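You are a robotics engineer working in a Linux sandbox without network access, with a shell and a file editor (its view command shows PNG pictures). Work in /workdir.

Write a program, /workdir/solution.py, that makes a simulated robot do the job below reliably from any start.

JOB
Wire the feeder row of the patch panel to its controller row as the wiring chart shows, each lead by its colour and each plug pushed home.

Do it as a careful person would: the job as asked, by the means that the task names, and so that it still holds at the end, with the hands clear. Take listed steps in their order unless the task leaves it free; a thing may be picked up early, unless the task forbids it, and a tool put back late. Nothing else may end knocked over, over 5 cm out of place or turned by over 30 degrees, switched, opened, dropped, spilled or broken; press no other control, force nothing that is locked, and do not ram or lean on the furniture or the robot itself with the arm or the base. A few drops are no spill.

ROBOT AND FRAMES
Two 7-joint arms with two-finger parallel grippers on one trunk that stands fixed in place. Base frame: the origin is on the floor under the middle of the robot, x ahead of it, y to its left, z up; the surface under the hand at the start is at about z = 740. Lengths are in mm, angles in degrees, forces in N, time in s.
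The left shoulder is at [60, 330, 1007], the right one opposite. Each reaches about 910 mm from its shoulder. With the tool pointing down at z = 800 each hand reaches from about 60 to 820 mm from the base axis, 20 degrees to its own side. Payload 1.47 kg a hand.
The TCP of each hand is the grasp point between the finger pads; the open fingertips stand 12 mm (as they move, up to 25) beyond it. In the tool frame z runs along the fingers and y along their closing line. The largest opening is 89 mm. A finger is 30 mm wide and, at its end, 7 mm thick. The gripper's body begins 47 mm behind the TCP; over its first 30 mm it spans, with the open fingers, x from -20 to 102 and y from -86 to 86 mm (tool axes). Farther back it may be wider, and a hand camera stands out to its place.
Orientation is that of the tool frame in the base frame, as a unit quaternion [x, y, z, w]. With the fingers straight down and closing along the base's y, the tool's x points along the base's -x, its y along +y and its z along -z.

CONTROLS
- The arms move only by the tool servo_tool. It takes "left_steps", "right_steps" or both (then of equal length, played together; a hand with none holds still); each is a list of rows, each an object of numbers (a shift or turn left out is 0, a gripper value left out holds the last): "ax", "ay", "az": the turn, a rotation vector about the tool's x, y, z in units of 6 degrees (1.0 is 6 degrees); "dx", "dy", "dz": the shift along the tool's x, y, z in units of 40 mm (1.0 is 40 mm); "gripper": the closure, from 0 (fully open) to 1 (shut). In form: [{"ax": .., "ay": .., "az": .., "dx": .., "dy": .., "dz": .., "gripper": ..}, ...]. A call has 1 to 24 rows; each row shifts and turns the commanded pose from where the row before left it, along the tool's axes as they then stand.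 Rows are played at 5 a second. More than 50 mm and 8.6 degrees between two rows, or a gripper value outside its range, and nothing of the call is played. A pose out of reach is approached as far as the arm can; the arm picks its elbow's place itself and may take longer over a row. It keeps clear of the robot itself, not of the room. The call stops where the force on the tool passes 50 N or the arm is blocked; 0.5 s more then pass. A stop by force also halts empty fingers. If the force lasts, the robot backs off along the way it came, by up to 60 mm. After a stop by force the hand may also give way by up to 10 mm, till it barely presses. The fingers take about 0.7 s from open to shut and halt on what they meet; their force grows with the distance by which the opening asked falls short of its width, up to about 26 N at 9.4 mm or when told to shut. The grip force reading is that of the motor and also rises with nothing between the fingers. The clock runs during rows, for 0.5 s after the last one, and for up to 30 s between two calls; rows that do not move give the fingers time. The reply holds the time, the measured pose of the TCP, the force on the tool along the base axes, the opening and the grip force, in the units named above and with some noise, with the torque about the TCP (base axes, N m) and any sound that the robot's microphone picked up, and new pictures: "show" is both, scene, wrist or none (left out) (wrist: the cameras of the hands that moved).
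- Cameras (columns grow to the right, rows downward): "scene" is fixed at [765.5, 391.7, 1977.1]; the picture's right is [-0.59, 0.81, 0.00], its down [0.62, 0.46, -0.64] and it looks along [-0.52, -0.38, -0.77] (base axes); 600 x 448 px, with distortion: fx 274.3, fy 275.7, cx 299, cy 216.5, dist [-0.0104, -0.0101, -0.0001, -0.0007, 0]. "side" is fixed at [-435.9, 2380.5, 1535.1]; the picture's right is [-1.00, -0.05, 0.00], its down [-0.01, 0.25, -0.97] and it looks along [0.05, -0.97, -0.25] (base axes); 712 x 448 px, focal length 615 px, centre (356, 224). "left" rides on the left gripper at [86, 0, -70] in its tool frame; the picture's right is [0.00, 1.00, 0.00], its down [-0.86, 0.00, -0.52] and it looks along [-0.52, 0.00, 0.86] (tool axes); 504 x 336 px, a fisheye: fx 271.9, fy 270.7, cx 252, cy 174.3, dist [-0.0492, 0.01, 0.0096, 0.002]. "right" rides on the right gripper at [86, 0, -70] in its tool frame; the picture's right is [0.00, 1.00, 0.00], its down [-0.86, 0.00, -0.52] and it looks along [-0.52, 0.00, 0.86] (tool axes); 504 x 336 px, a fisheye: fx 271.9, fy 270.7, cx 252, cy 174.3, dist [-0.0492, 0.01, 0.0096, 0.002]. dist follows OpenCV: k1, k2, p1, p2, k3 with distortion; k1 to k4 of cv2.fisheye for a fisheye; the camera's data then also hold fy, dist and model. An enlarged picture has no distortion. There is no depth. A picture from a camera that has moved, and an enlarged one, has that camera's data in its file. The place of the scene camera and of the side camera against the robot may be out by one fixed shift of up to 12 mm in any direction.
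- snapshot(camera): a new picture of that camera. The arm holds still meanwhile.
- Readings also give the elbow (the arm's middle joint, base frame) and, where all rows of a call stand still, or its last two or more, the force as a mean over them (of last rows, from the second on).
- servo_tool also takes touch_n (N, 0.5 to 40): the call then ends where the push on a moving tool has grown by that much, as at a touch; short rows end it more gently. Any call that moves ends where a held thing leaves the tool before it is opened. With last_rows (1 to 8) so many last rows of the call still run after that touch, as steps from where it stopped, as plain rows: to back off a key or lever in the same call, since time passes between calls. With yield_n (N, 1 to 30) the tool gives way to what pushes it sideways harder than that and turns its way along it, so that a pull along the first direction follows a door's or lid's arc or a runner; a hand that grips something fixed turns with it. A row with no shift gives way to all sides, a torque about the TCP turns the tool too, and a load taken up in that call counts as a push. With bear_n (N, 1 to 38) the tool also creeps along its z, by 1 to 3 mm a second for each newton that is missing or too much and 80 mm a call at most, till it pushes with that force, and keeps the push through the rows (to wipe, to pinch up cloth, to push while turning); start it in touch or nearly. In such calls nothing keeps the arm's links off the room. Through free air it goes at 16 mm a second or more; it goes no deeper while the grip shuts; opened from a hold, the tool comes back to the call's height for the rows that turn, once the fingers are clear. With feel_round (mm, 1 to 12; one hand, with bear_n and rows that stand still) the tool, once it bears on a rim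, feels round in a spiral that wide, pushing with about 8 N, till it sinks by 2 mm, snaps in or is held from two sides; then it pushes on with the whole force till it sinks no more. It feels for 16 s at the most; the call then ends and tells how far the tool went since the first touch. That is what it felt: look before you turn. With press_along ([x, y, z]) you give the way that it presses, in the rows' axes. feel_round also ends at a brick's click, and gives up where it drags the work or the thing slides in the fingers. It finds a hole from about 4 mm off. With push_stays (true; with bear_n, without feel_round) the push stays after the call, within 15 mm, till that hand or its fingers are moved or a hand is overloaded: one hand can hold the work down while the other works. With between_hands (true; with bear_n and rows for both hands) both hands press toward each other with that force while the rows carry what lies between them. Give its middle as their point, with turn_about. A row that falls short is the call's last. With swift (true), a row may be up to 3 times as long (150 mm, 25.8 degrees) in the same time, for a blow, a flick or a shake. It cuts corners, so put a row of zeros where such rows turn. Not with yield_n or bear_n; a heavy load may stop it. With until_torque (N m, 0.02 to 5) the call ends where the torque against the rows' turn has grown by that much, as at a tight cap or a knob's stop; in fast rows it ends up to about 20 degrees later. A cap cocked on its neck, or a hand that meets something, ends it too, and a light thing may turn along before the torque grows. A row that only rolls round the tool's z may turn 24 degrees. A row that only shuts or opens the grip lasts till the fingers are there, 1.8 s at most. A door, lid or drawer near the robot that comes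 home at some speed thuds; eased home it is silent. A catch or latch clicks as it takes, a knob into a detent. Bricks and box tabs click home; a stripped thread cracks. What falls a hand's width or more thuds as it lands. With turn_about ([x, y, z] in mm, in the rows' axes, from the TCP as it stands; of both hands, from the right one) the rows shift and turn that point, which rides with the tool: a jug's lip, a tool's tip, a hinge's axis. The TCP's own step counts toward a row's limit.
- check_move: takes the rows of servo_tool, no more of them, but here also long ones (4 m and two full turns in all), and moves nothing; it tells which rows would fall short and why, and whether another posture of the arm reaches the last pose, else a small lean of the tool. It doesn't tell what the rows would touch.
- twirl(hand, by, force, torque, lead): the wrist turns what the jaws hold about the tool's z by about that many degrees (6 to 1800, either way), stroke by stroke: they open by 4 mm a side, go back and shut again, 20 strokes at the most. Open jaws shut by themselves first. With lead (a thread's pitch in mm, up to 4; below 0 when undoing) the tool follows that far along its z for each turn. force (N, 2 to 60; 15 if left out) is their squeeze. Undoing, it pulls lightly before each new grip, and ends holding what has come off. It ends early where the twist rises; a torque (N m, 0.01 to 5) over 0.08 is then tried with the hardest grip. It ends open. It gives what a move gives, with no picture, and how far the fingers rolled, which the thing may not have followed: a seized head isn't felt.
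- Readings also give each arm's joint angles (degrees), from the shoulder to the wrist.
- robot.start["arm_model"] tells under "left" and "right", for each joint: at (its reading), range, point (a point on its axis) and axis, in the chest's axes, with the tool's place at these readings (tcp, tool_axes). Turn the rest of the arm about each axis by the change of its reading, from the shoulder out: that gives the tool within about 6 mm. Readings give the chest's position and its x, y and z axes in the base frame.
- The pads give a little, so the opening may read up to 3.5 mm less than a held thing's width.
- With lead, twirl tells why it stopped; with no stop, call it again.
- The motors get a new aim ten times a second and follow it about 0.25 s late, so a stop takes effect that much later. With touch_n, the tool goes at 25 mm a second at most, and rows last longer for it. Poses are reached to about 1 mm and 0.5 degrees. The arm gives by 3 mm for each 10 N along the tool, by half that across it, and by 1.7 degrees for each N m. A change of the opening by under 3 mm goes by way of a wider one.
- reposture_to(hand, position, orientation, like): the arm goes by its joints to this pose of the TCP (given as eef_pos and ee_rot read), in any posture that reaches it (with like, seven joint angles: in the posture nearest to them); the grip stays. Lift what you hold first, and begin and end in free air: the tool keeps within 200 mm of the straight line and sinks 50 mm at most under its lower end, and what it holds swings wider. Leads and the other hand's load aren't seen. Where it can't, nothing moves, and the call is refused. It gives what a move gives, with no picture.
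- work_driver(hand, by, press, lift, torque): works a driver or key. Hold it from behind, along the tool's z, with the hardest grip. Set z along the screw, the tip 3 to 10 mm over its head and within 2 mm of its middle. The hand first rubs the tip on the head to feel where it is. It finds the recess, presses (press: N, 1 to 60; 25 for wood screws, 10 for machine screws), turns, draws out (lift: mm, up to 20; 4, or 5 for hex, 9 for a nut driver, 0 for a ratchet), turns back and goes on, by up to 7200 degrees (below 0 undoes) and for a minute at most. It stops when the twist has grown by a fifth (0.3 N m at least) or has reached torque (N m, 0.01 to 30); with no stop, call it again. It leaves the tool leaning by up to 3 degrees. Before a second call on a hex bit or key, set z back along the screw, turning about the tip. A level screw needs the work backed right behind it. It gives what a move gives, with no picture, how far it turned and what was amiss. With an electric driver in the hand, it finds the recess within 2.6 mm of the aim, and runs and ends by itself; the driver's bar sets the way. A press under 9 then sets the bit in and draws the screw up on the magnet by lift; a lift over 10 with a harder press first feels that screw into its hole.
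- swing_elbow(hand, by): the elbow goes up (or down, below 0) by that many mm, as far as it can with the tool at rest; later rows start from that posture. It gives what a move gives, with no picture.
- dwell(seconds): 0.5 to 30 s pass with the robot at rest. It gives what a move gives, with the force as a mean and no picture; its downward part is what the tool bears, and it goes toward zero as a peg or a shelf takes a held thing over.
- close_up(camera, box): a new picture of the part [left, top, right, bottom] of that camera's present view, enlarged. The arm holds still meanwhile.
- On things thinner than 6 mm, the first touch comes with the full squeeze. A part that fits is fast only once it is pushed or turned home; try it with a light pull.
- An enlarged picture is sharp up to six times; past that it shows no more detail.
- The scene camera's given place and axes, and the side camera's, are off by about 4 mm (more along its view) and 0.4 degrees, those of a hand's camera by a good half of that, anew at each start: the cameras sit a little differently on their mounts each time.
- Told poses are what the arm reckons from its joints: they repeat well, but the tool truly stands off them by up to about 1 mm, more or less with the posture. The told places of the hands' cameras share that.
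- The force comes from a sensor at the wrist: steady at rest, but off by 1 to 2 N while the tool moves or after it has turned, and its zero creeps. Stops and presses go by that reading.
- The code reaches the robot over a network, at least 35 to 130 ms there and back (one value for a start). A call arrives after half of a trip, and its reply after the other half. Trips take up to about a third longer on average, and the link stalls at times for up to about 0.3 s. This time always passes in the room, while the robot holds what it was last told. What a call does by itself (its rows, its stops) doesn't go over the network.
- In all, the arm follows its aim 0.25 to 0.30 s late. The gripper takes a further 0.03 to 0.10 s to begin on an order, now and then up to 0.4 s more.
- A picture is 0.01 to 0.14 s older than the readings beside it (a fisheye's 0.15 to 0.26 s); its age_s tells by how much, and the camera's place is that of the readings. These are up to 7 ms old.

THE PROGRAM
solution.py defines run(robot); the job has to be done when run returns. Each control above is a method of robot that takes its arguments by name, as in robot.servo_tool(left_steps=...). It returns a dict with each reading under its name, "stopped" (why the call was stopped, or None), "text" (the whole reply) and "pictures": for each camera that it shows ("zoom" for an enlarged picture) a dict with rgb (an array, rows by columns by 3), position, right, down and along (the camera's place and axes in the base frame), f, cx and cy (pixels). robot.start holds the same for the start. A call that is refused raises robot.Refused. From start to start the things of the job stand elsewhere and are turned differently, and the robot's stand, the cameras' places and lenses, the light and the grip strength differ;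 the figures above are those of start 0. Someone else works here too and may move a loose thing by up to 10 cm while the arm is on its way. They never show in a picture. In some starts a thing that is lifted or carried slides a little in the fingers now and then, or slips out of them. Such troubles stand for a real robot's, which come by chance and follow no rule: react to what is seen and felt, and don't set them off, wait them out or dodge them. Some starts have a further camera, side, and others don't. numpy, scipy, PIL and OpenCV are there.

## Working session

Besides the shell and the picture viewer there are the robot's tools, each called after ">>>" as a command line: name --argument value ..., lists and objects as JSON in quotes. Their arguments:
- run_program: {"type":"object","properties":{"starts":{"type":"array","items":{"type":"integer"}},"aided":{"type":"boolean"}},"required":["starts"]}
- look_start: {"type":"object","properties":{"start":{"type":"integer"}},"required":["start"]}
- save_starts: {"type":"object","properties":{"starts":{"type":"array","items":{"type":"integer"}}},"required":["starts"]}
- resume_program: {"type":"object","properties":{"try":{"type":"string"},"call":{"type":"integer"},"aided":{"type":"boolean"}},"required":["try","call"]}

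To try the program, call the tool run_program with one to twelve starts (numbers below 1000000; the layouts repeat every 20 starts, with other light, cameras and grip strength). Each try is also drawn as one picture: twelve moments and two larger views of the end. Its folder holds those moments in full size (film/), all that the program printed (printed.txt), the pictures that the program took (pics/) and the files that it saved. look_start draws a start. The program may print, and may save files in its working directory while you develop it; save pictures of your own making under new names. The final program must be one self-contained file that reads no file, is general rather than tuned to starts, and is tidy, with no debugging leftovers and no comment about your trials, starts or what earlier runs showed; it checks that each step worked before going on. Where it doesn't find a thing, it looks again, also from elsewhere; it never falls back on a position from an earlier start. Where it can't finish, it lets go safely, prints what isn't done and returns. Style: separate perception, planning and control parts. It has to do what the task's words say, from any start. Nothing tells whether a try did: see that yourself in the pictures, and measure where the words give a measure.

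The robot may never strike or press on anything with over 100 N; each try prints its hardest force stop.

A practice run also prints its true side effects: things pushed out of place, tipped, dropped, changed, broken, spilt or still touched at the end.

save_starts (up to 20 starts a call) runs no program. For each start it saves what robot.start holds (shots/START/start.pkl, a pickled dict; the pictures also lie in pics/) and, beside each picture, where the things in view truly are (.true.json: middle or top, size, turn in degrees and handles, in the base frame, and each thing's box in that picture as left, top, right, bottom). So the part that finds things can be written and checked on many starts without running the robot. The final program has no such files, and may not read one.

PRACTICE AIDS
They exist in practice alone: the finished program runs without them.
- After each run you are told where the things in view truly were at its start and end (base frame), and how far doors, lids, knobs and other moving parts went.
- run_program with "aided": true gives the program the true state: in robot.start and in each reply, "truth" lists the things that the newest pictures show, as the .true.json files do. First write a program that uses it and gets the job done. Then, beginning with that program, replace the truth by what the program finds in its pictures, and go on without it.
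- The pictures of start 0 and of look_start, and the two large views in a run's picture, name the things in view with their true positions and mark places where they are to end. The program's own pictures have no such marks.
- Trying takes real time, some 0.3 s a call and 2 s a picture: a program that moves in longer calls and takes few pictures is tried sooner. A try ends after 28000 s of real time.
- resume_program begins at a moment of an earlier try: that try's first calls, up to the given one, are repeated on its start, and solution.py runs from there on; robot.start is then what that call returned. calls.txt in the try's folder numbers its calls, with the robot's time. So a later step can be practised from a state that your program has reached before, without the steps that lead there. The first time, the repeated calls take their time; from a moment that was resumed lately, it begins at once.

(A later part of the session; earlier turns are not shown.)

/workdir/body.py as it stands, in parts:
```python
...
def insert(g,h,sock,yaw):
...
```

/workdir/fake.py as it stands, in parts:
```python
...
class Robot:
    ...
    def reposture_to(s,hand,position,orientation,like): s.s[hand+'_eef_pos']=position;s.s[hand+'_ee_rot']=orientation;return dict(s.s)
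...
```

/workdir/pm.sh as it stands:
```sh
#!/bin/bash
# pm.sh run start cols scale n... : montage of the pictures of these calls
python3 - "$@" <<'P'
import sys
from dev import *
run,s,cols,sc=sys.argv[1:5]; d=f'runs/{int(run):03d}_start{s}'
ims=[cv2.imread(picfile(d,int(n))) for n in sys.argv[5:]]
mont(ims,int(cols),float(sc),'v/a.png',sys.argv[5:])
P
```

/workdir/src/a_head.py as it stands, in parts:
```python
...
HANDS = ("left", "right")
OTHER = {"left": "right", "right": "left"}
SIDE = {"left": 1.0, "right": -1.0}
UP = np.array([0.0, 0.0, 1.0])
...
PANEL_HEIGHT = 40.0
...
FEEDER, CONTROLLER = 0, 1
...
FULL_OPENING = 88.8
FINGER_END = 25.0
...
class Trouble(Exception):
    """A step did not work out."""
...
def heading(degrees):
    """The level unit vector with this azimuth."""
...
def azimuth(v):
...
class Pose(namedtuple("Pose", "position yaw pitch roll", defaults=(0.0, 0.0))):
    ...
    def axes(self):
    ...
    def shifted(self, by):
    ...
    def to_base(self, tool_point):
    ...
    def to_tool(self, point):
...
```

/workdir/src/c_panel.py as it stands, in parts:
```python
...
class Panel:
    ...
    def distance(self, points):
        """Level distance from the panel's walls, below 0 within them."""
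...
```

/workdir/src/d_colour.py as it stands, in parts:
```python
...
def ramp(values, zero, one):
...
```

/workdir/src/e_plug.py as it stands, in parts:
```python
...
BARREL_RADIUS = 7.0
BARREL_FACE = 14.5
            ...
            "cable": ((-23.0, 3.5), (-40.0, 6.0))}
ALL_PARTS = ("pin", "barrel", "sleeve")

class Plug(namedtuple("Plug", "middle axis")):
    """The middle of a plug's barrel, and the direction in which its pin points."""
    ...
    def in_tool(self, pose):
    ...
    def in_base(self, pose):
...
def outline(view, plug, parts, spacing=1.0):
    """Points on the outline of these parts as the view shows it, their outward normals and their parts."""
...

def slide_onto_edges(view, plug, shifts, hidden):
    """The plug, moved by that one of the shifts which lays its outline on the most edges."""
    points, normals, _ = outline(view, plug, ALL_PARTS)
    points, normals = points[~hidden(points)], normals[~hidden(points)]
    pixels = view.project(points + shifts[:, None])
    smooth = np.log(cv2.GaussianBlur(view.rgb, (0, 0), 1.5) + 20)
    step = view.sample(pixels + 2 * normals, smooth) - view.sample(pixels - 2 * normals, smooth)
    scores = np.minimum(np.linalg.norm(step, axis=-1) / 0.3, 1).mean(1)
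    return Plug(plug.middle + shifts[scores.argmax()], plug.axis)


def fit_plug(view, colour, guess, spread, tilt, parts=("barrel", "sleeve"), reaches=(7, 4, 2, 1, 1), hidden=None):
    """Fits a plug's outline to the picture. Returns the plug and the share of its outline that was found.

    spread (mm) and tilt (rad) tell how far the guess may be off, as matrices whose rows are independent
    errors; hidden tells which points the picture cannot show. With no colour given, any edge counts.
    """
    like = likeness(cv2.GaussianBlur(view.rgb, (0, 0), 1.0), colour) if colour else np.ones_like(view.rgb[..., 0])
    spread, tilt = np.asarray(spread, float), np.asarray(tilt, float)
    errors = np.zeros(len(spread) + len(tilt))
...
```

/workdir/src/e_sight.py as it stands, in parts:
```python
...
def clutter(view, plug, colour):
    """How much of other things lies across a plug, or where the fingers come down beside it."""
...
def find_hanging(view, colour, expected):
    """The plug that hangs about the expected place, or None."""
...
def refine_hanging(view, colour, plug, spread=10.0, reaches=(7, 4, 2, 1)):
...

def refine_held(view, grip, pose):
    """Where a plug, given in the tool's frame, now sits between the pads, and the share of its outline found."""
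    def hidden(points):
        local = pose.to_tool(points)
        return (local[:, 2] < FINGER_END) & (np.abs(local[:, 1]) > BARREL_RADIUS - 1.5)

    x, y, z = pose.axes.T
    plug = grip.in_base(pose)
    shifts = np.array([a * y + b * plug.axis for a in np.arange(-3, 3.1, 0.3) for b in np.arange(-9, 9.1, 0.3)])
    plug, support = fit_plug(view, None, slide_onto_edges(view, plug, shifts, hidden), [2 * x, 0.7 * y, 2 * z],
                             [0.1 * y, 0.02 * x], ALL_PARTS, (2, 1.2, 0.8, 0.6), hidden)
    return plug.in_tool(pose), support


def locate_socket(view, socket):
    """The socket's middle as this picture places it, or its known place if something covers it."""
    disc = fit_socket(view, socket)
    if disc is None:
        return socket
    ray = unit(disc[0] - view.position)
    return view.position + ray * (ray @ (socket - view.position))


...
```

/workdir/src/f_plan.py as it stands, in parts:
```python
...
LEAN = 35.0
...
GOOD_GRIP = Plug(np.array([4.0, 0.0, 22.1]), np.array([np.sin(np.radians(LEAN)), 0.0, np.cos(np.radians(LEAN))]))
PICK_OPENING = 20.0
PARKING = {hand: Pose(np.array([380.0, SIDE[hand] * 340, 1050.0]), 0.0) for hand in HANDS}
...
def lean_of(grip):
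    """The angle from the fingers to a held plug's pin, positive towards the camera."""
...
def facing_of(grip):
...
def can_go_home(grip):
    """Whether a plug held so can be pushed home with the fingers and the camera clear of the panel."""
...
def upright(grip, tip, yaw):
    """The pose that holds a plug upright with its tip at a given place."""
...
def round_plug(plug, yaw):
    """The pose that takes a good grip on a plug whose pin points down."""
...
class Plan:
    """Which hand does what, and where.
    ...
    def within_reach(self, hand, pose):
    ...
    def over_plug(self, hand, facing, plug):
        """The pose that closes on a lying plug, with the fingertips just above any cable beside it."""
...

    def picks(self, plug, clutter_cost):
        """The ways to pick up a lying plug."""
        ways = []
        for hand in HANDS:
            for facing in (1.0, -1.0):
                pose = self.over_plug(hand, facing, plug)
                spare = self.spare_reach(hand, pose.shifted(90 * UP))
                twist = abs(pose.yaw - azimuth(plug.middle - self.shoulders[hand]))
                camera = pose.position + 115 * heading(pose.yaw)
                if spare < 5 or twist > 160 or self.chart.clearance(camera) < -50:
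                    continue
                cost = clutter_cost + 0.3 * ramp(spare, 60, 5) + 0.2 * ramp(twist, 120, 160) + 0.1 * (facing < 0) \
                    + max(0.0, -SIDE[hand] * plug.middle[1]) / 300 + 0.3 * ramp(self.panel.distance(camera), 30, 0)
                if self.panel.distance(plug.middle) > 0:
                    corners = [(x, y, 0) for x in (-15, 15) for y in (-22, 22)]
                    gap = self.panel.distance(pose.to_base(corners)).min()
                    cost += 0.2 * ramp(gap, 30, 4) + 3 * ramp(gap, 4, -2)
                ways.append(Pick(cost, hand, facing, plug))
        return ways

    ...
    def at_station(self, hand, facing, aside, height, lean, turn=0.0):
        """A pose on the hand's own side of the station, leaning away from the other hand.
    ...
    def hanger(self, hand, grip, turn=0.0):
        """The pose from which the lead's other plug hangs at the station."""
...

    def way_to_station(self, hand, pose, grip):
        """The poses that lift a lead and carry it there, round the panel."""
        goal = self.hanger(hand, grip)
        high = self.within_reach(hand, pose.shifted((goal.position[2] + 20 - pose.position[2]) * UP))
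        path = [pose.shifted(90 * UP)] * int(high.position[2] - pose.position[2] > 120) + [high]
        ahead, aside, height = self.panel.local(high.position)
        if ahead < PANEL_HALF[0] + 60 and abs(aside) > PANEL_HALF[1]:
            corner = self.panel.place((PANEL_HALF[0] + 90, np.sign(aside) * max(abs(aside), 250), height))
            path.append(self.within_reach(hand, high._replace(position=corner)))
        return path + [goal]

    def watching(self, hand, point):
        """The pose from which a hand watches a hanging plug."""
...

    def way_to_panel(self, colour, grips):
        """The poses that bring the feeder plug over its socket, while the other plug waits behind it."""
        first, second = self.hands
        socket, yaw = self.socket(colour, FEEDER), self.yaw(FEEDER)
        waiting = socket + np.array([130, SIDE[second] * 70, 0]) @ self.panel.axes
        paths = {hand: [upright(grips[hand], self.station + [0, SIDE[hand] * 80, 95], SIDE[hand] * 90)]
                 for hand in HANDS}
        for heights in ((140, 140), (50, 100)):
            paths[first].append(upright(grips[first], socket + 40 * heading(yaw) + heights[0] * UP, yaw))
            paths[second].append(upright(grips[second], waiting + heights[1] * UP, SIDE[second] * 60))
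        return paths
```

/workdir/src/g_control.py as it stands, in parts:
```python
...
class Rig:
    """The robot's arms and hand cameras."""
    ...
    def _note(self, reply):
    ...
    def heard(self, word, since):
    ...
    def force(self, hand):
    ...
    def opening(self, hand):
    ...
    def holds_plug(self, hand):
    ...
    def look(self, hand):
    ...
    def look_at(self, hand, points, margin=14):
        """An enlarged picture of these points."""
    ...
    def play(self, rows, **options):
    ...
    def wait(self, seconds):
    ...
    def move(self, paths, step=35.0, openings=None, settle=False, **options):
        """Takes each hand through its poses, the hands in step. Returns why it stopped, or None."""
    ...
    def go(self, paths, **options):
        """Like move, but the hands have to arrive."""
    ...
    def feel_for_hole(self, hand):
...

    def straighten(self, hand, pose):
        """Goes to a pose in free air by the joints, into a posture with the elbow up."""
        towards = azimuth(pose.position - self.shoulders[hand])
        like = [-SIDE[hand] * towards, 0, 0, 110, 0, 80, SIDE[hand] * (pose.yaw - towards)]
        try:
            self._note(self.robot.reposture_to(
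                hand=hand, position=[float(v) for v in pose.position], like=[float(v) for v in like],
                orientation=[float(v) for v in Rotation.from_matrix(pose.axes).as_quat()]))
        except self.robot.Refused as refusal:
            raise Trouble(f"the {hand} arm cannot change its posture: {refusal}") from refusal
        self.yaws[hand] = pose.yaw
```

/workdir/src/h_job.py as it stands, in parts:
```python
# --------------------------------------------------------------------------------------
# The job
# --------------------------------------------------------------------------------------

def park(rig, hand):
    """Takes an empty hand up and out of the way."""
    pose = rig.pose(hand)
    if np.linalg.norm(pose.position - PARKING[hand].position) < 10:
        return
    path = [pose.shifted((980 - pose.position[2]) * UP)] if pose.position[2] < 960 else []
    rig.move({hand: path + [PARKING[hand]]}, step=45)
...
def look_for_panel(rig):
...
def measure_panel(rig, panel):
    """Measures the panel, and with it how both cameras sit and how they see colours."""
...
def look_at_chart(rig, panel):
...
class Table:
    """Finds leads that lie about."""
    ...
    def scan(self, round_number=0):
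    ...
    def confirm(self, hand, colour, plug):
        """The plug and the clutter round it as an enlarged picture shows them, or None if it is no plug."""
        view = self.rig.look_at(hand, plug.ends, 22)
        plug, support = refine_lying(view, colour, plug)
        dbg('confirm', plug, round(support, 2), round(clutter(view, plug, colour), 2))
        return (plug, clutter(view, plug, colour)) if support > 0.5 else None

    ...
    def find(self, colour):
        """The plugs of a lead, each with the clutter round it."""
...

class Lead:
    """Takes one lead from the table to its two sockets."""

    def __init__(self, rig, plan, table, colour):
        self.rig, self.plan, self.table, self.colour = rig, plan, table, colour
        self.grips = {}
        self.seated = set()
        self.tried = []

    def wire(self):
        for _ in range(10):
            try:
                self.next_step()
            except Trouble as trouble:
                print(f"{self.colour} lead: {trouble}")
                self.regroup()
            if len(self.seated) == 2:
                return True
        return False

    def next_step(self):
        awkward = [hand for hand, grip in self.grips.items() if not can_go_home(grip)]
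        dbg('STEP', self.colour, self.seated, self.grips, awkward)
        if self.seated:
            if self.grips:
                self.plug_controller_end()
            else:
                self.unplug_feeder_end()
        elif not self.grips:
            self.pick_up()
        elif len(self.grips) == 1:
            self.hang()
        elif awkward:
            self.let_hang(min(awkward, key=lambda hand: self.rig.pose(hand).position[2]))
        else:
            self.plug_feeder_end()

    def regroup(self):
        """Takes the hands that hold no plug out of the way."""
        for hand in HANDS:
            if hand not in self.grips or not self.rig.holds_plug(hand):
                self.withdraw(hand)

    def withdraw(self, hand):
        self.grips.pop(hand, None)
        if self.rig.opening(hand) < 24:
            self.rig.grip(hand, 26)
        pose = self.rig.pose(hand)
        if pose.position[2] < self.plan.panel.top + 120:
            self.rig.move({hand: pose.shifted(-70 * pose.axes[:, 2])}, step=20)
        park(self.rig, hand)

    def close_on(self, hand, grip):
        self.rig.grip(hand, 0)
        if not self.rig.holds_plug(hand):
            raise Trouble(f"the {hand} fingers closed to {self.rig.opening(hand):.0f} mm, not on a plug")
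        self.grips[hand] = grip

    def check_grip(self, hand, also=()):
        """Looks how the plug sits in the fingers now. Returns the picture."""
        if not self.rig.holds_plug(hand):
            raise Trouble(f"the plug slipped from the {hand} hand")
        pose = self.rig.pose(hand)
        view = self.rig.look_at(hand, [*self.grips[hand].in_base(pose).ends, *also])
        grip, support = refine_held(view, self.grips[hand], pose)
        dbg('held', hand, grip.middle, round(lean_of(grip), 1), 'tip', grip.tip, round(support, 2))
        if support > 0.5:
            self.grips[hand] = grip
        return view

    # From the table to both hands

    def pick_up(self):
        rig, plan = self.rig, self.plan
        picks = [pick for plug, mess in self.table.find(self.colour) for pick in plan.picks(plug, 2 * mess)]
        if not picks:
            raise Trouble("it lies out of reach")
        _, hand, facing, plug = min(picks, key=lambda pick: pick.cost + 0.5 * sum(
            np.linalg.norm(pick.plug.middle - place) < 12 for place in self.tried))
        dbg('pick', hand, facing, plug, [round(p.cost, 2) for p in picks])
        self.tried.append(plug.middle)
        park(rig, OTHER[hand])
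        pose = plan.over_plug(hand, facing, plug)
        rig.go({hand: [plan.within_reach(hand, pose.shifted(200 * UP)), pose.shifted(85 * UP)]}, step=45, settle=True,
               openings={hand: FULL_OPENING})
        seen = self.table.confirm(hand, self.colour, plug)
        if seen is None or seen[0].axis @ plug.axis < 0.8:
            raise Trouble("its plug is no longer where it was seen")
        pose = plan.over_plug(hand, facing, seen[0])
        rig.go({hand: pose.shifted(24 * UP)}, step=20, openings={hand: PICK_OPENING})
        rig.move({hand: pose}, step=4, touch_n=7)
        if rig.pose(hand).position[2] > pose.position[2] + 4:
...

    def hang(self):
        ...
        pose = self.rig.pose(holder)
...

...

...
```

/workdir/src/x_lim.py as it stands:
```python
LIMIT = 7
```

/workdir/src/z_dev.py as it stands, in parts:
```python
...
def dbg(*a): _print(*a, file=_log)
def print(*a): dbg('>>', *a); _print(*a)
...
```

>>> run_program --starts '[8,5]'

```text
start 8: the program ran to its end; ended at 130 s after 100 calls; force stops 0; side effects: patch green lead a is still touched; picture: runs/014_start8/film.png
truly, at the start (base frame, mm): red lead middle [413.0, -124.0, 745.0]; red plug middle [482.0, -178.0, 747.0], turned -141.0 degrees; red plug middle [451.0, -203.0, 747.0], turned -142.0 degrees; blue lead middle [479.0, 352.0, 743.0]; blue plug middle [395.0, 327.0, 747.0], turned 94.0 degrees; blue plug middle [392.0, 367.0, 747.0], turned 94.0 degrees; yellow lead middle [459.0, 22.0, 743.0]; yellow plug middle [470.0, -65.0, 747.0], turned 174.0 degrees; yellow plug middle [430.0, -61.0, 747.0], turned 174.0 degrees; green lead middle [488.0, 233.0, 753.0]; green plug middle [464.0, 294.0, 747.0], turned -4.0 degrees;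 green plug middle [503.0, 291.0, 747.0], turned -4.0 degrees; white lead middle [500.0, 261.0, 745.0]; white plug middle [536.0, 180.0, 747.0], turned -169.0 degrees; white plug middle [496.0, 172.0, 747.0], turned -170.0 degrees; orange lead middle [379.0, -176.0, 746.0]
truly, at the end (base frame, mm): red lead middle [413.0, -124.0, 745.0]; red plug middle [482.0, -178.0, 747.0], turned -141.0 degrees; red plug middle [451.0, -203.0, 747.0], turned -142.0 degrees; blue lead middle [479.0, 352.0, 743.0]; blue plug middle [395.0, 327.0, 747.0], turned 94.0 degrees; blue plug middle [392.0, 367.0, 747.0], turned 94.0 degrees; yellow lead middle [459.0, 22.0, 743.0]; yellow plug middle [470.0, -65.0, 747.0], turned 174.0 degrees; yellow plug middle [430.0, -61.0, 747.0], turned 174.0 degrees; green lead middle [470.0, -5.0, 994.0]; green plug middle [532.0, -28.0, 1070.0], turned -120.0 degrees; green plug middle [476.0, -15.0, 885.0], turned 150.0 degrees; white lead middle [500.0, 253.0, 746.0]; white plug middle [545.0, 182.0, 748.0], turned 39.0 degrees; white plug middle [504.0, 171.0, 747.0], turned -6.0 degrees; orange lead middle [379.0, -176.0, 746.0]

start 5: the program ran to its end; ended at 127 s after 100 calls; force stops 0; side effects: patch orange lead b is still touched; picture: runs/014_start5/film.png
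truly, at the start (base frame, mm): red lead middle [452.0, 6.0, 743.0]; red plug middle [468.0, -81.0, 747.0], turned 177.0 degrees; red plug middle [428.0, -79.0, 747.0], turned 177.0 degrees; blue lead middle [394.0, 336.0, 743.0]; blue plug middle [309.0, 361.0, 747.0], turned 61.0 degrees; blue plug middle [329.0, 395.0, 747.0], turned 61.0 degrees; yellow lead middle [486.0, -89.0, 743.0]; yellow plug middle [504.0, -165.0, 747.0], turned -163.0 degrees; yellow plug middle [466.0, -177.0, 747.0], turned -163.0 degrees; green lead middle [505.0, 220.0, 743.0]; green plug middle [453.0, 292.0, 747.0], turned 23.0 degrees; green plug middle [490.0, 307.0, 747.0], turned 23.0 degrees; white lead middle [430.0, 219.0, 743.0]; white plug middle [484.0, 154.0, 747.0], turned -146.0 degrees; white plug middle [450.0, 131.0, 747.0], turned -146.0 degrees; orange lead middle [427.0, -127.0, 751.0]
truly, at the end (base frame, mm): red lead middle [453.0, 7.0, 743.0]; red plug middle [468.0, -81.0, 747.0], turned 177.0 degrees; red plug middle [431.0, -77.0, 747.0], turned 180.0 degrees; blue lead middle [394.0, 336.0, 743.0]; blue plug middle [309.0, 361.0, 747.0], turned 61.0 degrees; blue plug middle [329.0, 395.0, 747.0], turned 61.0 degrees; yellow lead middle [486.0, -89.0, 743.0]; yellow plug middle [504.0, -165.0, 747.0], turned -163.0 degrees; yellow plug middle [466.0, -177.0, 747.0], turned -163.0 degrees; green lead middle [505.0, 220.0, 743.0]; green plug middle [453.0, 292.0, 747.0], turned 23.0 degrees; green plug middle [490.0, 307.0, 747.0], turned 23.0 degrees; white lead middle [430.0, 219.0, 743.0]; white plug middle [484.0, 154.0, 747.0], turned -146.0 degrees; white plug middle [450.0, 131.0, 747.0], turned -146.0 degrees; orange lead middle [470.0,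 -15.0, 990.0]
```

```bash
cd /workdir; for s in 8 5; do ./lg.sh 14 $s all | sed -n '/^[0-9]* pick/,$p' | grep -v zoom; grep -h 'close_up s' runs/014_start$s/dev.txt | tr '\n' ' '; echo; done
```

```text
39 pick left 1.0 [464.6 291.5 746.6] [0.08 1. 0.03] [0.38 0.48 0.24 0.34 1.45 1.71]
41 confirm [465.6 291.5 747.0] [0.07 1. 0.02] 0.99 0.12
50 hanging [497.5 14.6 886.4] [ 0. 0.06 -1. ]
56  near [496.5 4.98 891.1] [-0.01 -0.04 -1. ] 0.94
58  at [499.0 9.75 893.1] [-0.02 -0.12 -0.99] 0.23
61 closed 0 0.0
68 hanging [495.2 0.8 884.0] [ 0.02 0.04 -1. ]
74  near [494.1 -9.87 889.4] [ 0.01 -0.03 -1. ] 0.89
76  at [496.8 -4.77 889.0] [ 0.01 -0.04 -1. ] 0.85
79 closed 60 13.9
86 hanging [477.7 -3.59 883.3 ] [ 0.01 0.08 -1. ]
92  near [477.7 -12.8 888.7] [ 0.01 -0.04 -1. ] 0.85
94  at [477.7 -12.6 887.9] [ 0. 0.03 -1. ] 0.8
97 closed 120 13.9
  #54 close_up side [92, 174, 179, 262]   #59 close_up scene [166, 241, 245, 319]   #60 close_up side [92, 174, 179, 262]   #72 close_up side [94, 174, 181, 261]   #77 close_up scene [166, 238, 244, 316]   #78 close_up side [94, 174, 181, 261]   #90 close_up side [98, 174, 185, 261]   #95 close_up scene [169, 236, 247, 313]   #96 close_up side [98, 174, 185, 261] 
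39 pick right -1.0 [ 375.1 -129.8 747.8 ] [-0.88 -0.48 0.04] [0.43 0.53 0.1 0.55 0.65 0.1]
41 confirm [ 374.9 -129.2 747.7] [-0.88 -0.48 -0. ] 0.99 0.01
50 hanging None
52 hanging [503.9 -5.37 909.4] [ 0.35 0.09 -0.93]
58  near [504.5 -3.14 911.0] [ 0.35 0.12 -0.93] 0.98
60  at [501.2 -7.97 912.3] [ 0.32 -0.02 -0.95] 0.55
63 closed 0 0.0
70 hanging [489.8 -14.7 892.5] [ 0.37 -0.08 -0.93]
74  near [490.4 -16.4 892.3] [ 0.37 0.05 -0.93] 0.95
76  at [490.5 -16.8 892.2 ] [ 0.37 0.06 -0.93] 0.97
79 closed 60 14.0
86 hanging [470.7 -25.4 887.7 ] [ 0.2 -0.13 -0.97]
92  near [471.9 -18.5 890.7] [ 0.19 -0.27 -0.94] 0.99
94  at [472.0 -18.1 890.4] [ 0.19 -0.28 -0.94] 1.0
97 closed 120 14.0
  #56 close_up side [97, 165, 181, 249]   #61 close_up scene [155, 244, 238, 327]   #62 close_up side [97, 165, 181, 249]   #72 close_up side [101, 168, 186, 252]   #77 close_up scene [159, 244, 240, 326]   #78 close_up side [102, 168, 186, 252]   #90 close_up side [106, 169, 190, 253]   #95 close_up scene [163, 242, 244, 323]   #96 close_up side [106, 169, 190, 253] 
```

```bash
cd /workdir && ./pm.sh 14 8 4 0.6 58 59 60 62 && cp v/a.png v/b.png && ./pm.sh 14 5 4 0.6 60 61 62 64 && python3 -c "
import cv2,numpy as np
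a,b=cv2.imread('v/b.png'),cv2.imread('v/a.png');w=min(a.shape[1],b.shape[1]);cv2.imwrite('v/a.png',np.vstack([a[:,:w],b[:,:w]]))"
```

```text
(no output)
```

View /workdir/v/a.png

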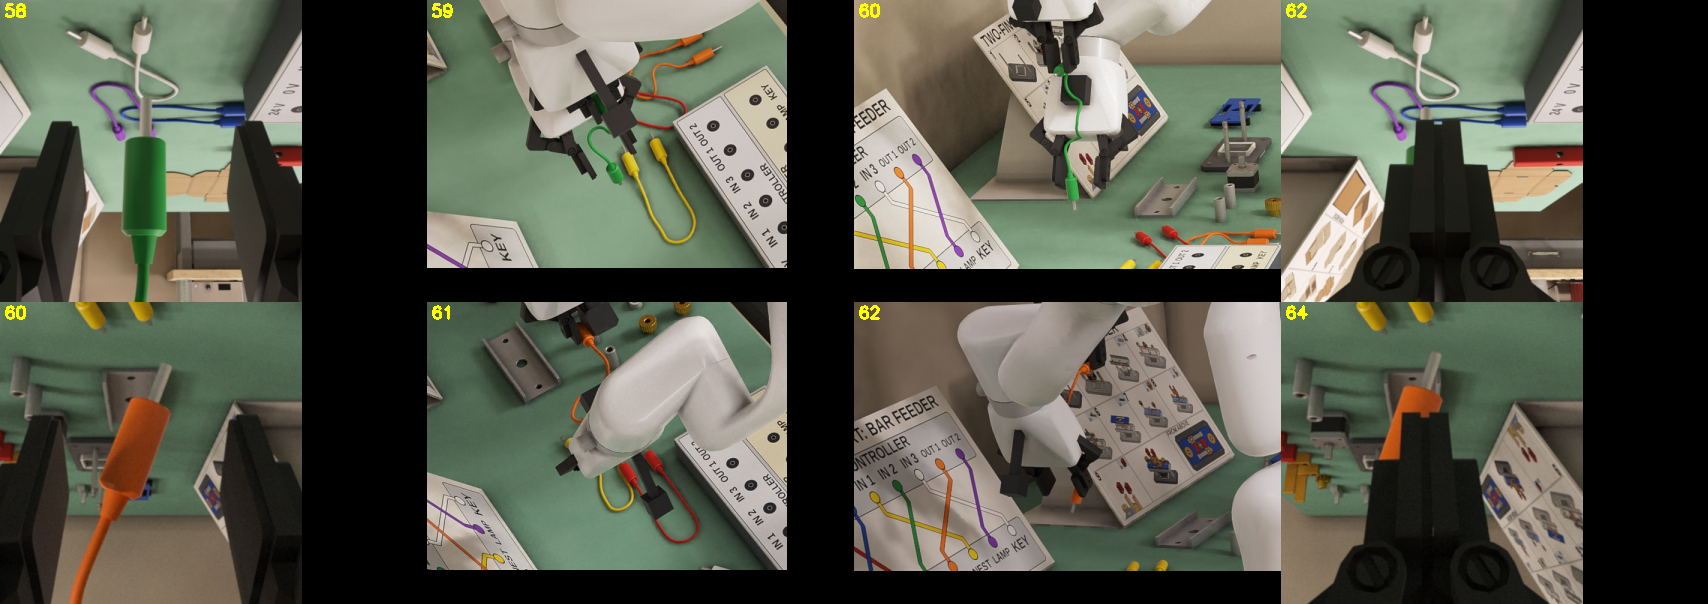

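```bash
cd /workdir && cp -r src src_013 && python3 - <<'P'
def sub(p, old, new):
    t=open(p).read(); assert t.count(old)==1,(p,old,t.count(old)); open(p,'w').write(t.replace(old,new))
def between(p, a, b, new):
    t=open(p).read(); i=t.index(a); j=t.index(b,i) if b else len(t); open(p,'w').write(t[:i]+new+t[j:])

# perception
between('src/e_sight.py','def refine_held(','def locate_socket(','''def behind_fingers(pose):
    """A test of which points on a held plug the fingers hide from the hand's camera."""
    def hidden(points):
        local = pose.to_tool(points)
        return (local[:, 2] < FINGER_END) & (np.abs(local[:, 1]) > BARREL_RADIUS - 1.5)
    return hidden


def refine_held(view, grip, pose):
    """Where a plug, given in the tool's frame, now sits between the pads, and the share of its outline found."""
    x, y, z = pose.axes.T
    plug, hidden = grip.in_base(pose), behind_fingers(pose)
    shifts = np.array([a * y + b * plug.axis for a in np.arange(-3, 3.1, 0.3) for b in np.arange(-9, 9.1, 0.3)])
    plug, support = fit_plug(view, None, slide_onto_edges(view, plug, ALL_PARTS, shifts, hidden),
                             [2 * x, 0.7 * y, 2 * z], [0.1 * y, 0.02 * x], ALL_PARTS, (2, 1.2, 0.8, 0.6), hidden)
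    return plug.in_tool(pose), support


def gap_under(view, hole, pose):
    """How far the barrel of a plug that is held in this hole stands off the panel, and the share of its outline found."""
    y, hidden = pose.axes[:, 1], behind_fingers(pose)
    home = Plug(hole + BARREL_FACE * UP, -UP)
    shifts = np.array([a * y + b * UP for a in np.arange(-1.5, 1.6, 0.3) for b in np.arange(-2, 9.1, 0.3)])
    plug, support = fit_plug(view, None, slide_onto_edges(view, home, BODY, shifts, hidden),
                             [0.7 * y, 2 * UP], [0.01 * y], BODY, (1.2, 0.8, 0.6), hidden)
    return plug.middle[2] - home.middle[2], support


''')
sub('src/e_plug.py','ALL_PARTS = ("pin", "barrel", "sleeve")','BODY = ("barrel", "sleeve")\nALL_PARTS = ("pin", *BODY)')
sub('src/e_plug.py','def slide_onto_edges(view, plug, shifts, hidden):','def slide_onto_edges(view, plug, parts, shifts, hidden):')
sub('src/e_plug.py','points, normals, _ = outline(view, plug, ALL_PARTS)','points, normals, _ = outline(view, plug, parts)')
sub('src/e_plug.py','parts=("barrel", "sleeve"), reaches','parts=BODY, reaches')

# planning
sub('src/f_plan.py','''    def picks(self, plug, clutter_cost):
        """The ways to pick up a lying plug."""
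        ways = []
        for hand in HANDS:
''','''    def picks(self, plug, mess, partner):
        """The ways to pick up a lying plug that has this much clutter round it; partner is the lead's other plug.

        A lead keeps its curve. If it curves to the hand's inner side, its arch ends up leaning over
        the part of the panel that is wired already; otherwise it sags over the free sockets.
        """
        curve = np.sign(np.cross(plug.axis, partner.middle - plug.middle)[2])
        ways = []
        for hand in HANDS:
''')
sub('src/f_plan.py','cost = clutter_cost + 0.3 * ramp(spare, 60, 5) + 0.2 * ramp(twist, 120, 160) + 0.1 * (facing < 0) \\\n                    + max(0.0, -SIDE[hand] * plug.middle[1]) / 300 + 0.3 * ramp(self.panel.distance(camera), 30, 0)',
 'cost = 2 * mess + 0.4 * curve * SIDE[hand] + 0.1 * (facing < 0) \\\n                    + 0.3 * ramp(spare, 60, 5) + 0.2 * ramp(twist, 120, 160) \\\n                    + max(0.0, -SIDE[hand] * plug.middle[1]) / 300 + 0.3 * ramp(self.panel.distance(camera), 30, 0)')
sub('src/f_plan.py','''    def way_to_station(self, hand, pose, grip):
        """The poses that lift a lead and carry it there, round the panel."""
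        goal = self.hanger(hand, grip)
''','''    def way_to_station(self, hand, pose, goal):
        """The poses that lift a lead and carry it to a goal at the station, round the panel."""
''')
between('src/f_plan.py','    def way_to_panel(',None,'''    def waiting(self, colour, grip, height):
        """The pose that holds the controller plug behind the panel, near its lead's feeder socket."""
        side = SIDE[self.hands[CONTROLLER]]
        place = self.socket(colour, FEEDER) + np.array([130, side * 70, height]) @ self.panel.axes
        return upright(grip, place, side * 60)

    def over_socket(self, colour, row, grip, height, aside=0.0):
        """The pose that holds a plug with its tip this high over its socket, or beside it."""
        return upright(grip, self.socket(colour, row) + aside + height * UP, self.yaw(row))

    def way_to_panel(self, colour, grips):
        """The poses that bring the feeder plug over its socket, while the other plug waits behind it."""
        first, second = self.hands
        paths = {hand: [upright(grips[hand], self.station + [0, SIDE[hand] * 80, 95], SIDE[hand] * 90)]
                 for hand in HANDS}
        paths[first] += [self.over_socket(colour, FEEDER, grips[first], height) for height in (140, 60)]
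        paths[second] += [self.waiting(colour, grips[second], height) for height in (140, 100)]
        return paths

    def sweep(self, row, attempt):
        """Level offsets from a socket along which the pin brushes other cables off it; each attempt has other ones."""
        if attempt % 4 == 0:
            return [0 * UP, *(12 * heading(self.yaw(row) + turn) for turn in range(0, 361, 60)), 0 * UP]
        way = (heading(self.yaw(row)), self.panel.axes[0], -self.panel.axes[0])[attempt % 4 - 1]
        return [35 * way, -12 * way, 0 * UP]
''')

# control
between('src/g_control.py','    def straighten(',None,'''    def shove_aside(self, hand):
        """Opens the fingers while they bear lightly on something, which rolls it outward."""
        openings = self.opening(hand) + np.arange(4, 25, 4)
        self.play({hand: [{"gripper": float(1 - opening / FULL_OPENING)} for opening in openings]}, bear_n=3)

    def straighten(self, hand, pose):
        """Goes to a pose in free air by the joints, into a posture with the elbow up. Tells whether it could."""
        towards = azimuth(pose.position - self.shoulders[hand])
        like = [-SIDE[hand] * towards, 0, 0, 110, 0, 80, SIDE[hand] * (pose.yaw - towards)]
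        try:
            self._note(self.robot.reposture_to(
                hand=hand, position=[float(v) for v in pose.position], like=[float(v) for v in like],
                orientation=[float(v) for v in Rotation.from_matrix(pose.axes).as_quat()]))
        except self.robot.Refused:
            return False
        self.yaws[hand] = pose.yaw
        return True
''')

# job
p='src/h_job.py'
sub(p,'''        return (plug, clutter(view, plug, colour)) if support > 0.5 else None''','''        on_panel = self.plan.panel.distance(plug.middle) < 0
        return (plug, clutter(view, plug, colour)) if support > (0.8 if on_panel else 0.55) else None''')
between(p,'class Lead:',None,'''class Lead:
    """Takes one lead from the table to its two sockets."""

    def __init__(self, rig, plan, table, colour):
        self.rig, self.plan, self.table, self.colour = rig, plan, table, colour
        self.grips = {}
        self.seated = set()
        self.tried_picks = []
        self.missed_catches = 0
        self.failed_pushes = [0, 0]

    def wire(self):
        """Works on the lead till both plugs are home. Tells whether they are."""
        for _ in range(STEPS_PER_LEAD):
            try:
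                self.next_step()
            except Trouble as trouble:
                print(f"{self.colour} lead: {trouble}")
                self.regroup()
            if len(self.seated) == 2:
                return True
        self.lay_down()
        return False

    def next_step(self):
        awkward = [hand for hand, grip in self.grips.items() if not can_go_home(grip)]
        dbg('STEP', self.colour, self.seated, self.grips, awkward)
        if self.seated:
            if self.grips and not awkward:
                self.plug_controller_end()
            else:
                self.unplug_feeder_end()
        elif not self.grips:
            self.pick_up()
        elif len(self.grips) == 1:
            self.hang()
        elif awkward:
            self.let_hang(min(awkward, key=lambda hand: self.rig.pose(hand).position[2]))
        else:
            self.plug_feeder_end()

    def regroup(self):
        """Takes the hands that hold no plug out of the way."""
        for hand in HANDS:
            if hand not in self.grips or not self.rig.holds_plug(hand):
                self.withdraw(hand)

    def withdraw(self, hand):
        self.grips.pop(hand, None)
        if self.rig.opening(hand) < 24:
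            self.rig.grip(hand, 26)
        pose = self.rig.pose(hand)
        if pose.position[2] < self.plan.panel.top + 120:
            self.rig.move({hand: pose.shifted(-70 * pose.axes[:, 2])}, step=20)
        park(self.rig, hand)

    def lay_down(self):
        """Puts whatever is held on the table behind the panel, and clears the hands."""
        rig, plan = self.rig, self.plan
        if self.grips:
            paths = {}
            for hand, grip in self.grips.items():
                if self.seated:
                    paths[hand] = [plan.waiting(self.colour, grip, height) for height in (100, 5 - PANEL_HEIGHT)]
                else:
                    paths[hand] = [plan.at_station(hand, facing_of(grip), 100, height, 0) for height in (190, -35)]
            rig.move({hand: path[0] for hand, path in paths.items()}, step=20)
            rig.move({hand: path[1] for hand, path in paths.items()}, step=5, touch_n=6)
        for hand in HANDS:
            self.withdraw(hand)

    def close_on(self, hand, grip):
        self.rig.grip(hand, 0)
        if not self.rig.holds_plug(hand):
            raise Trouble(f"the {hand} fingers closed to {self.rig.opening(hand):.0f} mm, not on a plug")
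        self.grips[hand] = grip

    def check_held(self):
        for hand in self.grips:
            if not self.rig.holds_plug(hand):
                raise Trouble(f"the plug slipped from the {hand} hand")

    def check_grip(self, hand, also=()):
        """Looks how the plug sits in the fingers now. Returns the picture."""
        self.check_held()
        pose = self.rig.pose(hand)
        view = self.rig.look_at(hand, [*self.grips[hand].in_base(pose).ends, *also])
        grip, support = refine_held(view, self.grips[hand], pose)
        dbg('held', hand, grip.middle, round(lean_of(grip), 1), 'tip', grip.tip, round(support, 2))
        if support > 0.5:
            self.grips[hand] = grip
        return view

    # From the table to both hands

    def choose_pick(self):
        seen = self.table.find(self.colour)[:2]
        picks = [pick for (plug, mess), (partner, _) in zip(seen, seen[::-1])
                 for pick in self.plan.picks(plug, mess, partner)]
        if not picks:
            raise Trouble("it lies out of reach")
        best = min(picks, key=lambda pick: pick.cost + sum(
            0.4 + 0.2 * (pick[1:3] == old[1:3]) for old in self.tried_picks
            if np.linalg.norm(pick.plug.middle - old.plug.middle) < 12))
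        dbg('pick', *best[1:], [round(p.cost, 2) for p in picks])
        self.tried_picks.append(best)
        return best

    def pick_up(self):
        rig, plan = self.rig, self.plan
        _, hand, facing, plug = self.choose_pick()
        park(rig, OTHER[hand])
        pose = plan.over_plug(hand, facing, plug)
        rig.go({hand: [plan.within_reach(hand, pose.shifted(200 * UP)), pose.shifted(85 * UP)]}, step=45, settle=True,
               openings={hand: FULL_OPENING})
        seen = self.table.confirm(hand, self.colour, plug)
        if seen is None or seen[0].axis @ plug.axis < 0.8:
            raise Trouble("its plug is no longer where it was seen")
        pose = plan.over_plug(hand, facing, seen[0])
        for _ in range(3):
            rig.go({hand: pose.shifted(24 * UP)}, step=20, openings={hand: PICK_OPENING})
            rig.move({hand: pose}, step=4, touch_n=7)
            if rig.pose(hand).position[2] < pose.position[2] + 4:
                self.close_on(hand, seen[0].in_tool(rig.pose(hand)))
                return
            rig.shove_aside(hand)
            rig.go({hand: pose.shifted(24 * UP)}, step=20)
        raise Trouble("something lies in the fingers' way")

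    def hang(self):
        """Hangs the lead at the station, and takes its free plug with the other hand.

        A bowed cable can lie against that hand and keep the plug from it, so after a miss the lead is turned.
        """
        (holder, grip), = self.grips.items()
        goal = self.plan.hanger(holder, grip, (0, 60, 120, 30, 90)[self.missed_catches % 5])
        self.rig.go({holder: self.plan.way_to_station(holder, self.rig.pose(holder), goal)}, step=25)
        self.catch(OTHER[holder])

    def let_hang(self, hand):
        """Lowers the plug in this hand to the station, lets it hang from the other one and takes it anew."""
        rig, plan, keeper = self.rig, self.plan, OTHER[hand]
        facing = facing_of(self.grips[hand])
        paths = {hand: [plan.at_station(hand, facing, 25, 25, LEAN)], keeper: [plan.hanger(keeper, self.grips[keeper])]}
        if rig.pose(hand).position[2] > rig.pose(keeper).position[2] - 100:
            for each, path in paths.items():
                path.insert(0, plan.at_station(each, facing_of(self.grips[each]), 90, 115, 15))
        rig.go(paths, step=25)
        self.check_held()
        rig.grip(hand, 50)
        del self.grips[hand]
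        if facing < 0:
            rig.go({hand: [plan.at_station(hand, way, 150, 105, LEAN) for way in (-1, 1)]})
        self.missed_catches = 0
        self.catch(hand)

    def follow(self, hand, plug):
        """The hanging plug as enlarged pictures show it once it is still, or None if it swings out of them."""
        for _ in range(6):
            before = plug
            plug, support = refine_hanging(self.rig.look_at(hand, plug.ends, 24), self.colour, plug)
            dbg('  zoom', plug, round(support, 2))
            if support < 0.45:
                break
            if np.linalg.norm(plug.middle - before.middle) < 2.5:
                return plug
            self.rig.wait(0.6)
        return None

    def watch(self, hand):
        """The hanging plug, once it hangs still."""
        rig, plan = self.rig, self.plan
        for shift in ((0, 0, 20), (0, 0, 75), (30, 40 * SIDE[hand], 30)):
            rig.go({hand: plan.watching(hand, plan.station + shift)}, settle=True, openings={hand: FULL_OPENING})
            for _ in range(3):
                self.check_held()
                plug = find_hanging(rig.look(hand), self.colour, plan.station + shift)
                dbg('hanging', plug)
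                plug = plug and self.follow(hand, plug)
                if plug:
                    return plug
                rig.wait(2)
        raise Trouble("its free plug was not seen hanging")

    def catch(self, hand):
        rig, yaw = self.rig, SIDE[hand] * 90
        self.missed_catches += 1
        plug = self.watch(hand)
        rig.go({hand: round_plug(plug, yaw).shifted(45 * heading(yaw))}, step=25, settle=True, openings={hand: 44})
        closer, support = refine_hanging(rig.look_at(hand, plug.ends, 20), self.colour, plug, 3.0)
        dbg('  near', closer, round(support, 2))
        if support > 0.5:
            plug = Plug(closer.middle, plug.axis)
        rig.go({hand: round_plug(plug, yaw)}, step=12, settle=True)
        self.close_on(hand, GOOD_GRIP)
        self.missed_catches = 0
        self.check_grip(hand)

    # From both hands into the sockets

    def plug_feeder_end(self):
        hand = self.plan.hands[FEEDER]
        if self.plan.panel.distance(self.rig.pose(hand).position) > 0:
            self.rig.go(self.plan.way_to_panel(self.colour, self.grips), step=30, settle=True)
        self.plug_in(FEEDER)

    def plug_controller_end(self):
        hand = self.plan.hands[CONTROLLER]
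        self.rig.go({hand: [self.plan.over_socket(self.colour, CONTROLLER, self.grips[hand], height)
                            for height in (100, 60)]}, step=25, settle=True)
        self.plug_in(CONTROLLER)

    def plug_in(self, row):
        """Brushes other cables off the socket and pushes the plug home, or else draws it out again."""
        rig, plan, hand = self.rig, self.plan, self.plan.hands[row]
        socket, yaw = plan.socket(self.colour, row), plan.yaw(row)
        self.check_grip(hand)
        if not can_go_home(self.grips[hand]):
            return
        sweep = plan.sweep(row, self.failed_pushes[row])
        way = [(60, sweep[0]), *((3.5, aside) for aside in sweep[:-1]), (5.5, sweep[-1])]
        try:
            rig.go({hand: [plan.over_socket(self.colour, row, self.grips[hand], *place) for place in way]},
                   step=13, settle=True)
            view = self.check_grip(hand, [socket - 9 * heading(yaw), socket + 9 * heading(yaw)])
            self.push_home(hand, locate_socket(view, socket), yaw)
        except Trouble:
            self.failed_pushes[row] += 1
            if rig.holds_plug(hand):
                pose = rig.pose(hand)
                rig.move({hand: pose.shifted(25 * UP)}, step=4)
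                rig.move({hand: pose.shifted(110 * UP)}, step=25, settle=True)
            raise
        self.seated.add(row)
        self.withdraw(hand)

    def depth(self, hand):
        """How far the held plug's tip is below the panel's top."""
        return self.plan.panel.top - self.rig.pose(hand).to_base(self.grips[hand].tip)[2]

    def push_home(self, hand, hole, yaw):
        """Pushes the plug into the hole under it, till its catch is heard and its barrel is seen on the panel."""
        rig, grip, since = self.rig, self.grips[hand], len(self.rig.sounds)
        dbg('hole', hole - self.plan.panel.sockets.reshape(-1, 3)[np.linalg.norm(self.plan.panel.sockets.reshape(-1, 3) - hole, axis=1).argmin()])
        rig.go({hand: upright(grip, hole + 3 * UP, yaw)}, settle=True)
        unloaded = rig.force(hand)
        rig.move({hand: upright(grip, hole - 8 * UP, yaw)}, step=1.5, touch_n=9)
        dbg('entered', round(self.depth(hand), 1), rig.force(hand) - unloaded, rig.pose(hand).to_base(grip.tip) - hole)
        if self.depth(hand) < 3.5:
            rig.feel_for_hole(hand)
            dbg('felt', round(self.depth(hand), 1), rig.force(hand) - unloaded, rig.pose(hand).to_base(grip.tip) - hole)
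            if self.depth(hand) < 3.5:
                raise Trouble("a pin did not find its hole")
        for _ in range(12):
            load, pose = rig.force(hand) - unloaded, rig.pose(hand)
            if rig.heard("snap", since) and load[2] > 6:
                gap, support = gap_under(rig.look_at(hand, [hole - 4 * UP, hole + 44 * UP]), hole, pose)
                dbg('gap', round(gap, 2), round(support, 2))
                if gap < HOME_GAP:
                    return
            if load[2] > MOST_PUSH - 2 or self.depth(hand) > 20:
                break
            stride = min(4.0 if self.depth(hand) < 6.5 else 2.5, (MOST_PUSH - load[2]) / STIFFNESS)
            rig.move({hand: pose.shifted(0.15 * load * [1, 1, 0] - stride * UP)}, step=1.5)
            dbg('pushed', round(self.depth(hand), 1), rig.force(hand) - unloaded, rig.pose(hand).to_base(grip.tip) - hole, rig.sounds[since:])
        raise Trouble("a plug would not go home")

    def unplug_feeder_end(self):
        """Takes the feeder plug out again, so that the lead can be hung and its other plug taken anew."""
        rig, plan = self.rig, self.plan
        (hand, other), yaw = plan.hands, plan.yaw(FEEDER)
        if other in self.grips:
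            rig.go({other: plan.waiting(self.colour, self.grips[other], 130)}, step=25)
        pose = round_plug(Plug(plan.socket(self.colour, FEEDER) + BARREL_FACE * UP, -UP), yaw)
        back = pose.shifted(40 * heading(yaw))
        rig.go({hand: [back.shifted(150 * UP), back.shifted(5 * UP)]}, openings={hand: 30})
        rig.go({hand: pose}, step=8, settle=True)
        self.close_on(hand, GOOD_GRIP)
        rig.move({hand: pose.shifted(25 * UP)}, step=3)
        if not rig.holds_plug(hand):
            raise Trouble("the feeder plug did not come out")
        self.seated.clear()
        rig.go({hand: pose.shifted(140 * UP)}, step=25, settle=True)
        self.check_grip(hand)


def wire_panel(rig):
    """Does the job. Returns what is left undone."""
    panel = measure_panel(rig, look_for_panel(rig))
    plan = Plan(panel, look_at_chart(rig, panel), rig.shoulders)
    table = Table(rig, plan)
    for hand in HANDS:
        park(rig, hand)
    table.scan()
    return [f"the {colour} lead" for colour in plan.order if not Lead(rig, plan, table, colour).wire()]


def run(robot):
    rig = Rig(robot)
    for hand in HANDS:
        if not rig.straighten(hand, PARKING[hand]):
            park(rig, hand)
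    try:
        undone = wire_panel(rig)
    except Trouble as trouble:
        undone = [f"the wiring, as {trouble}"]
    for hand in HANDS:
        park(rig, hand)
    print("not done: " + ", ".join(undone) if undone else "all leads are plugged home")
''')
sub(p,'''# The job
# --------------------------------------------------------------------------------------
''','''# The job
# --------------------------------------------------------------------------------------

STEPS_PER_LEAD = 24
MOST_PUSH = 23.0  # N; beyond it a plug slides in the fingers
STIFFNESS = 2.8  # N for each mm that the arm gives
HOME_GAP = 1.3

''')
P
echo > src/x_lim.py; ./mk.sh src/x_lim.py
```

```text
1448 solution.py
```

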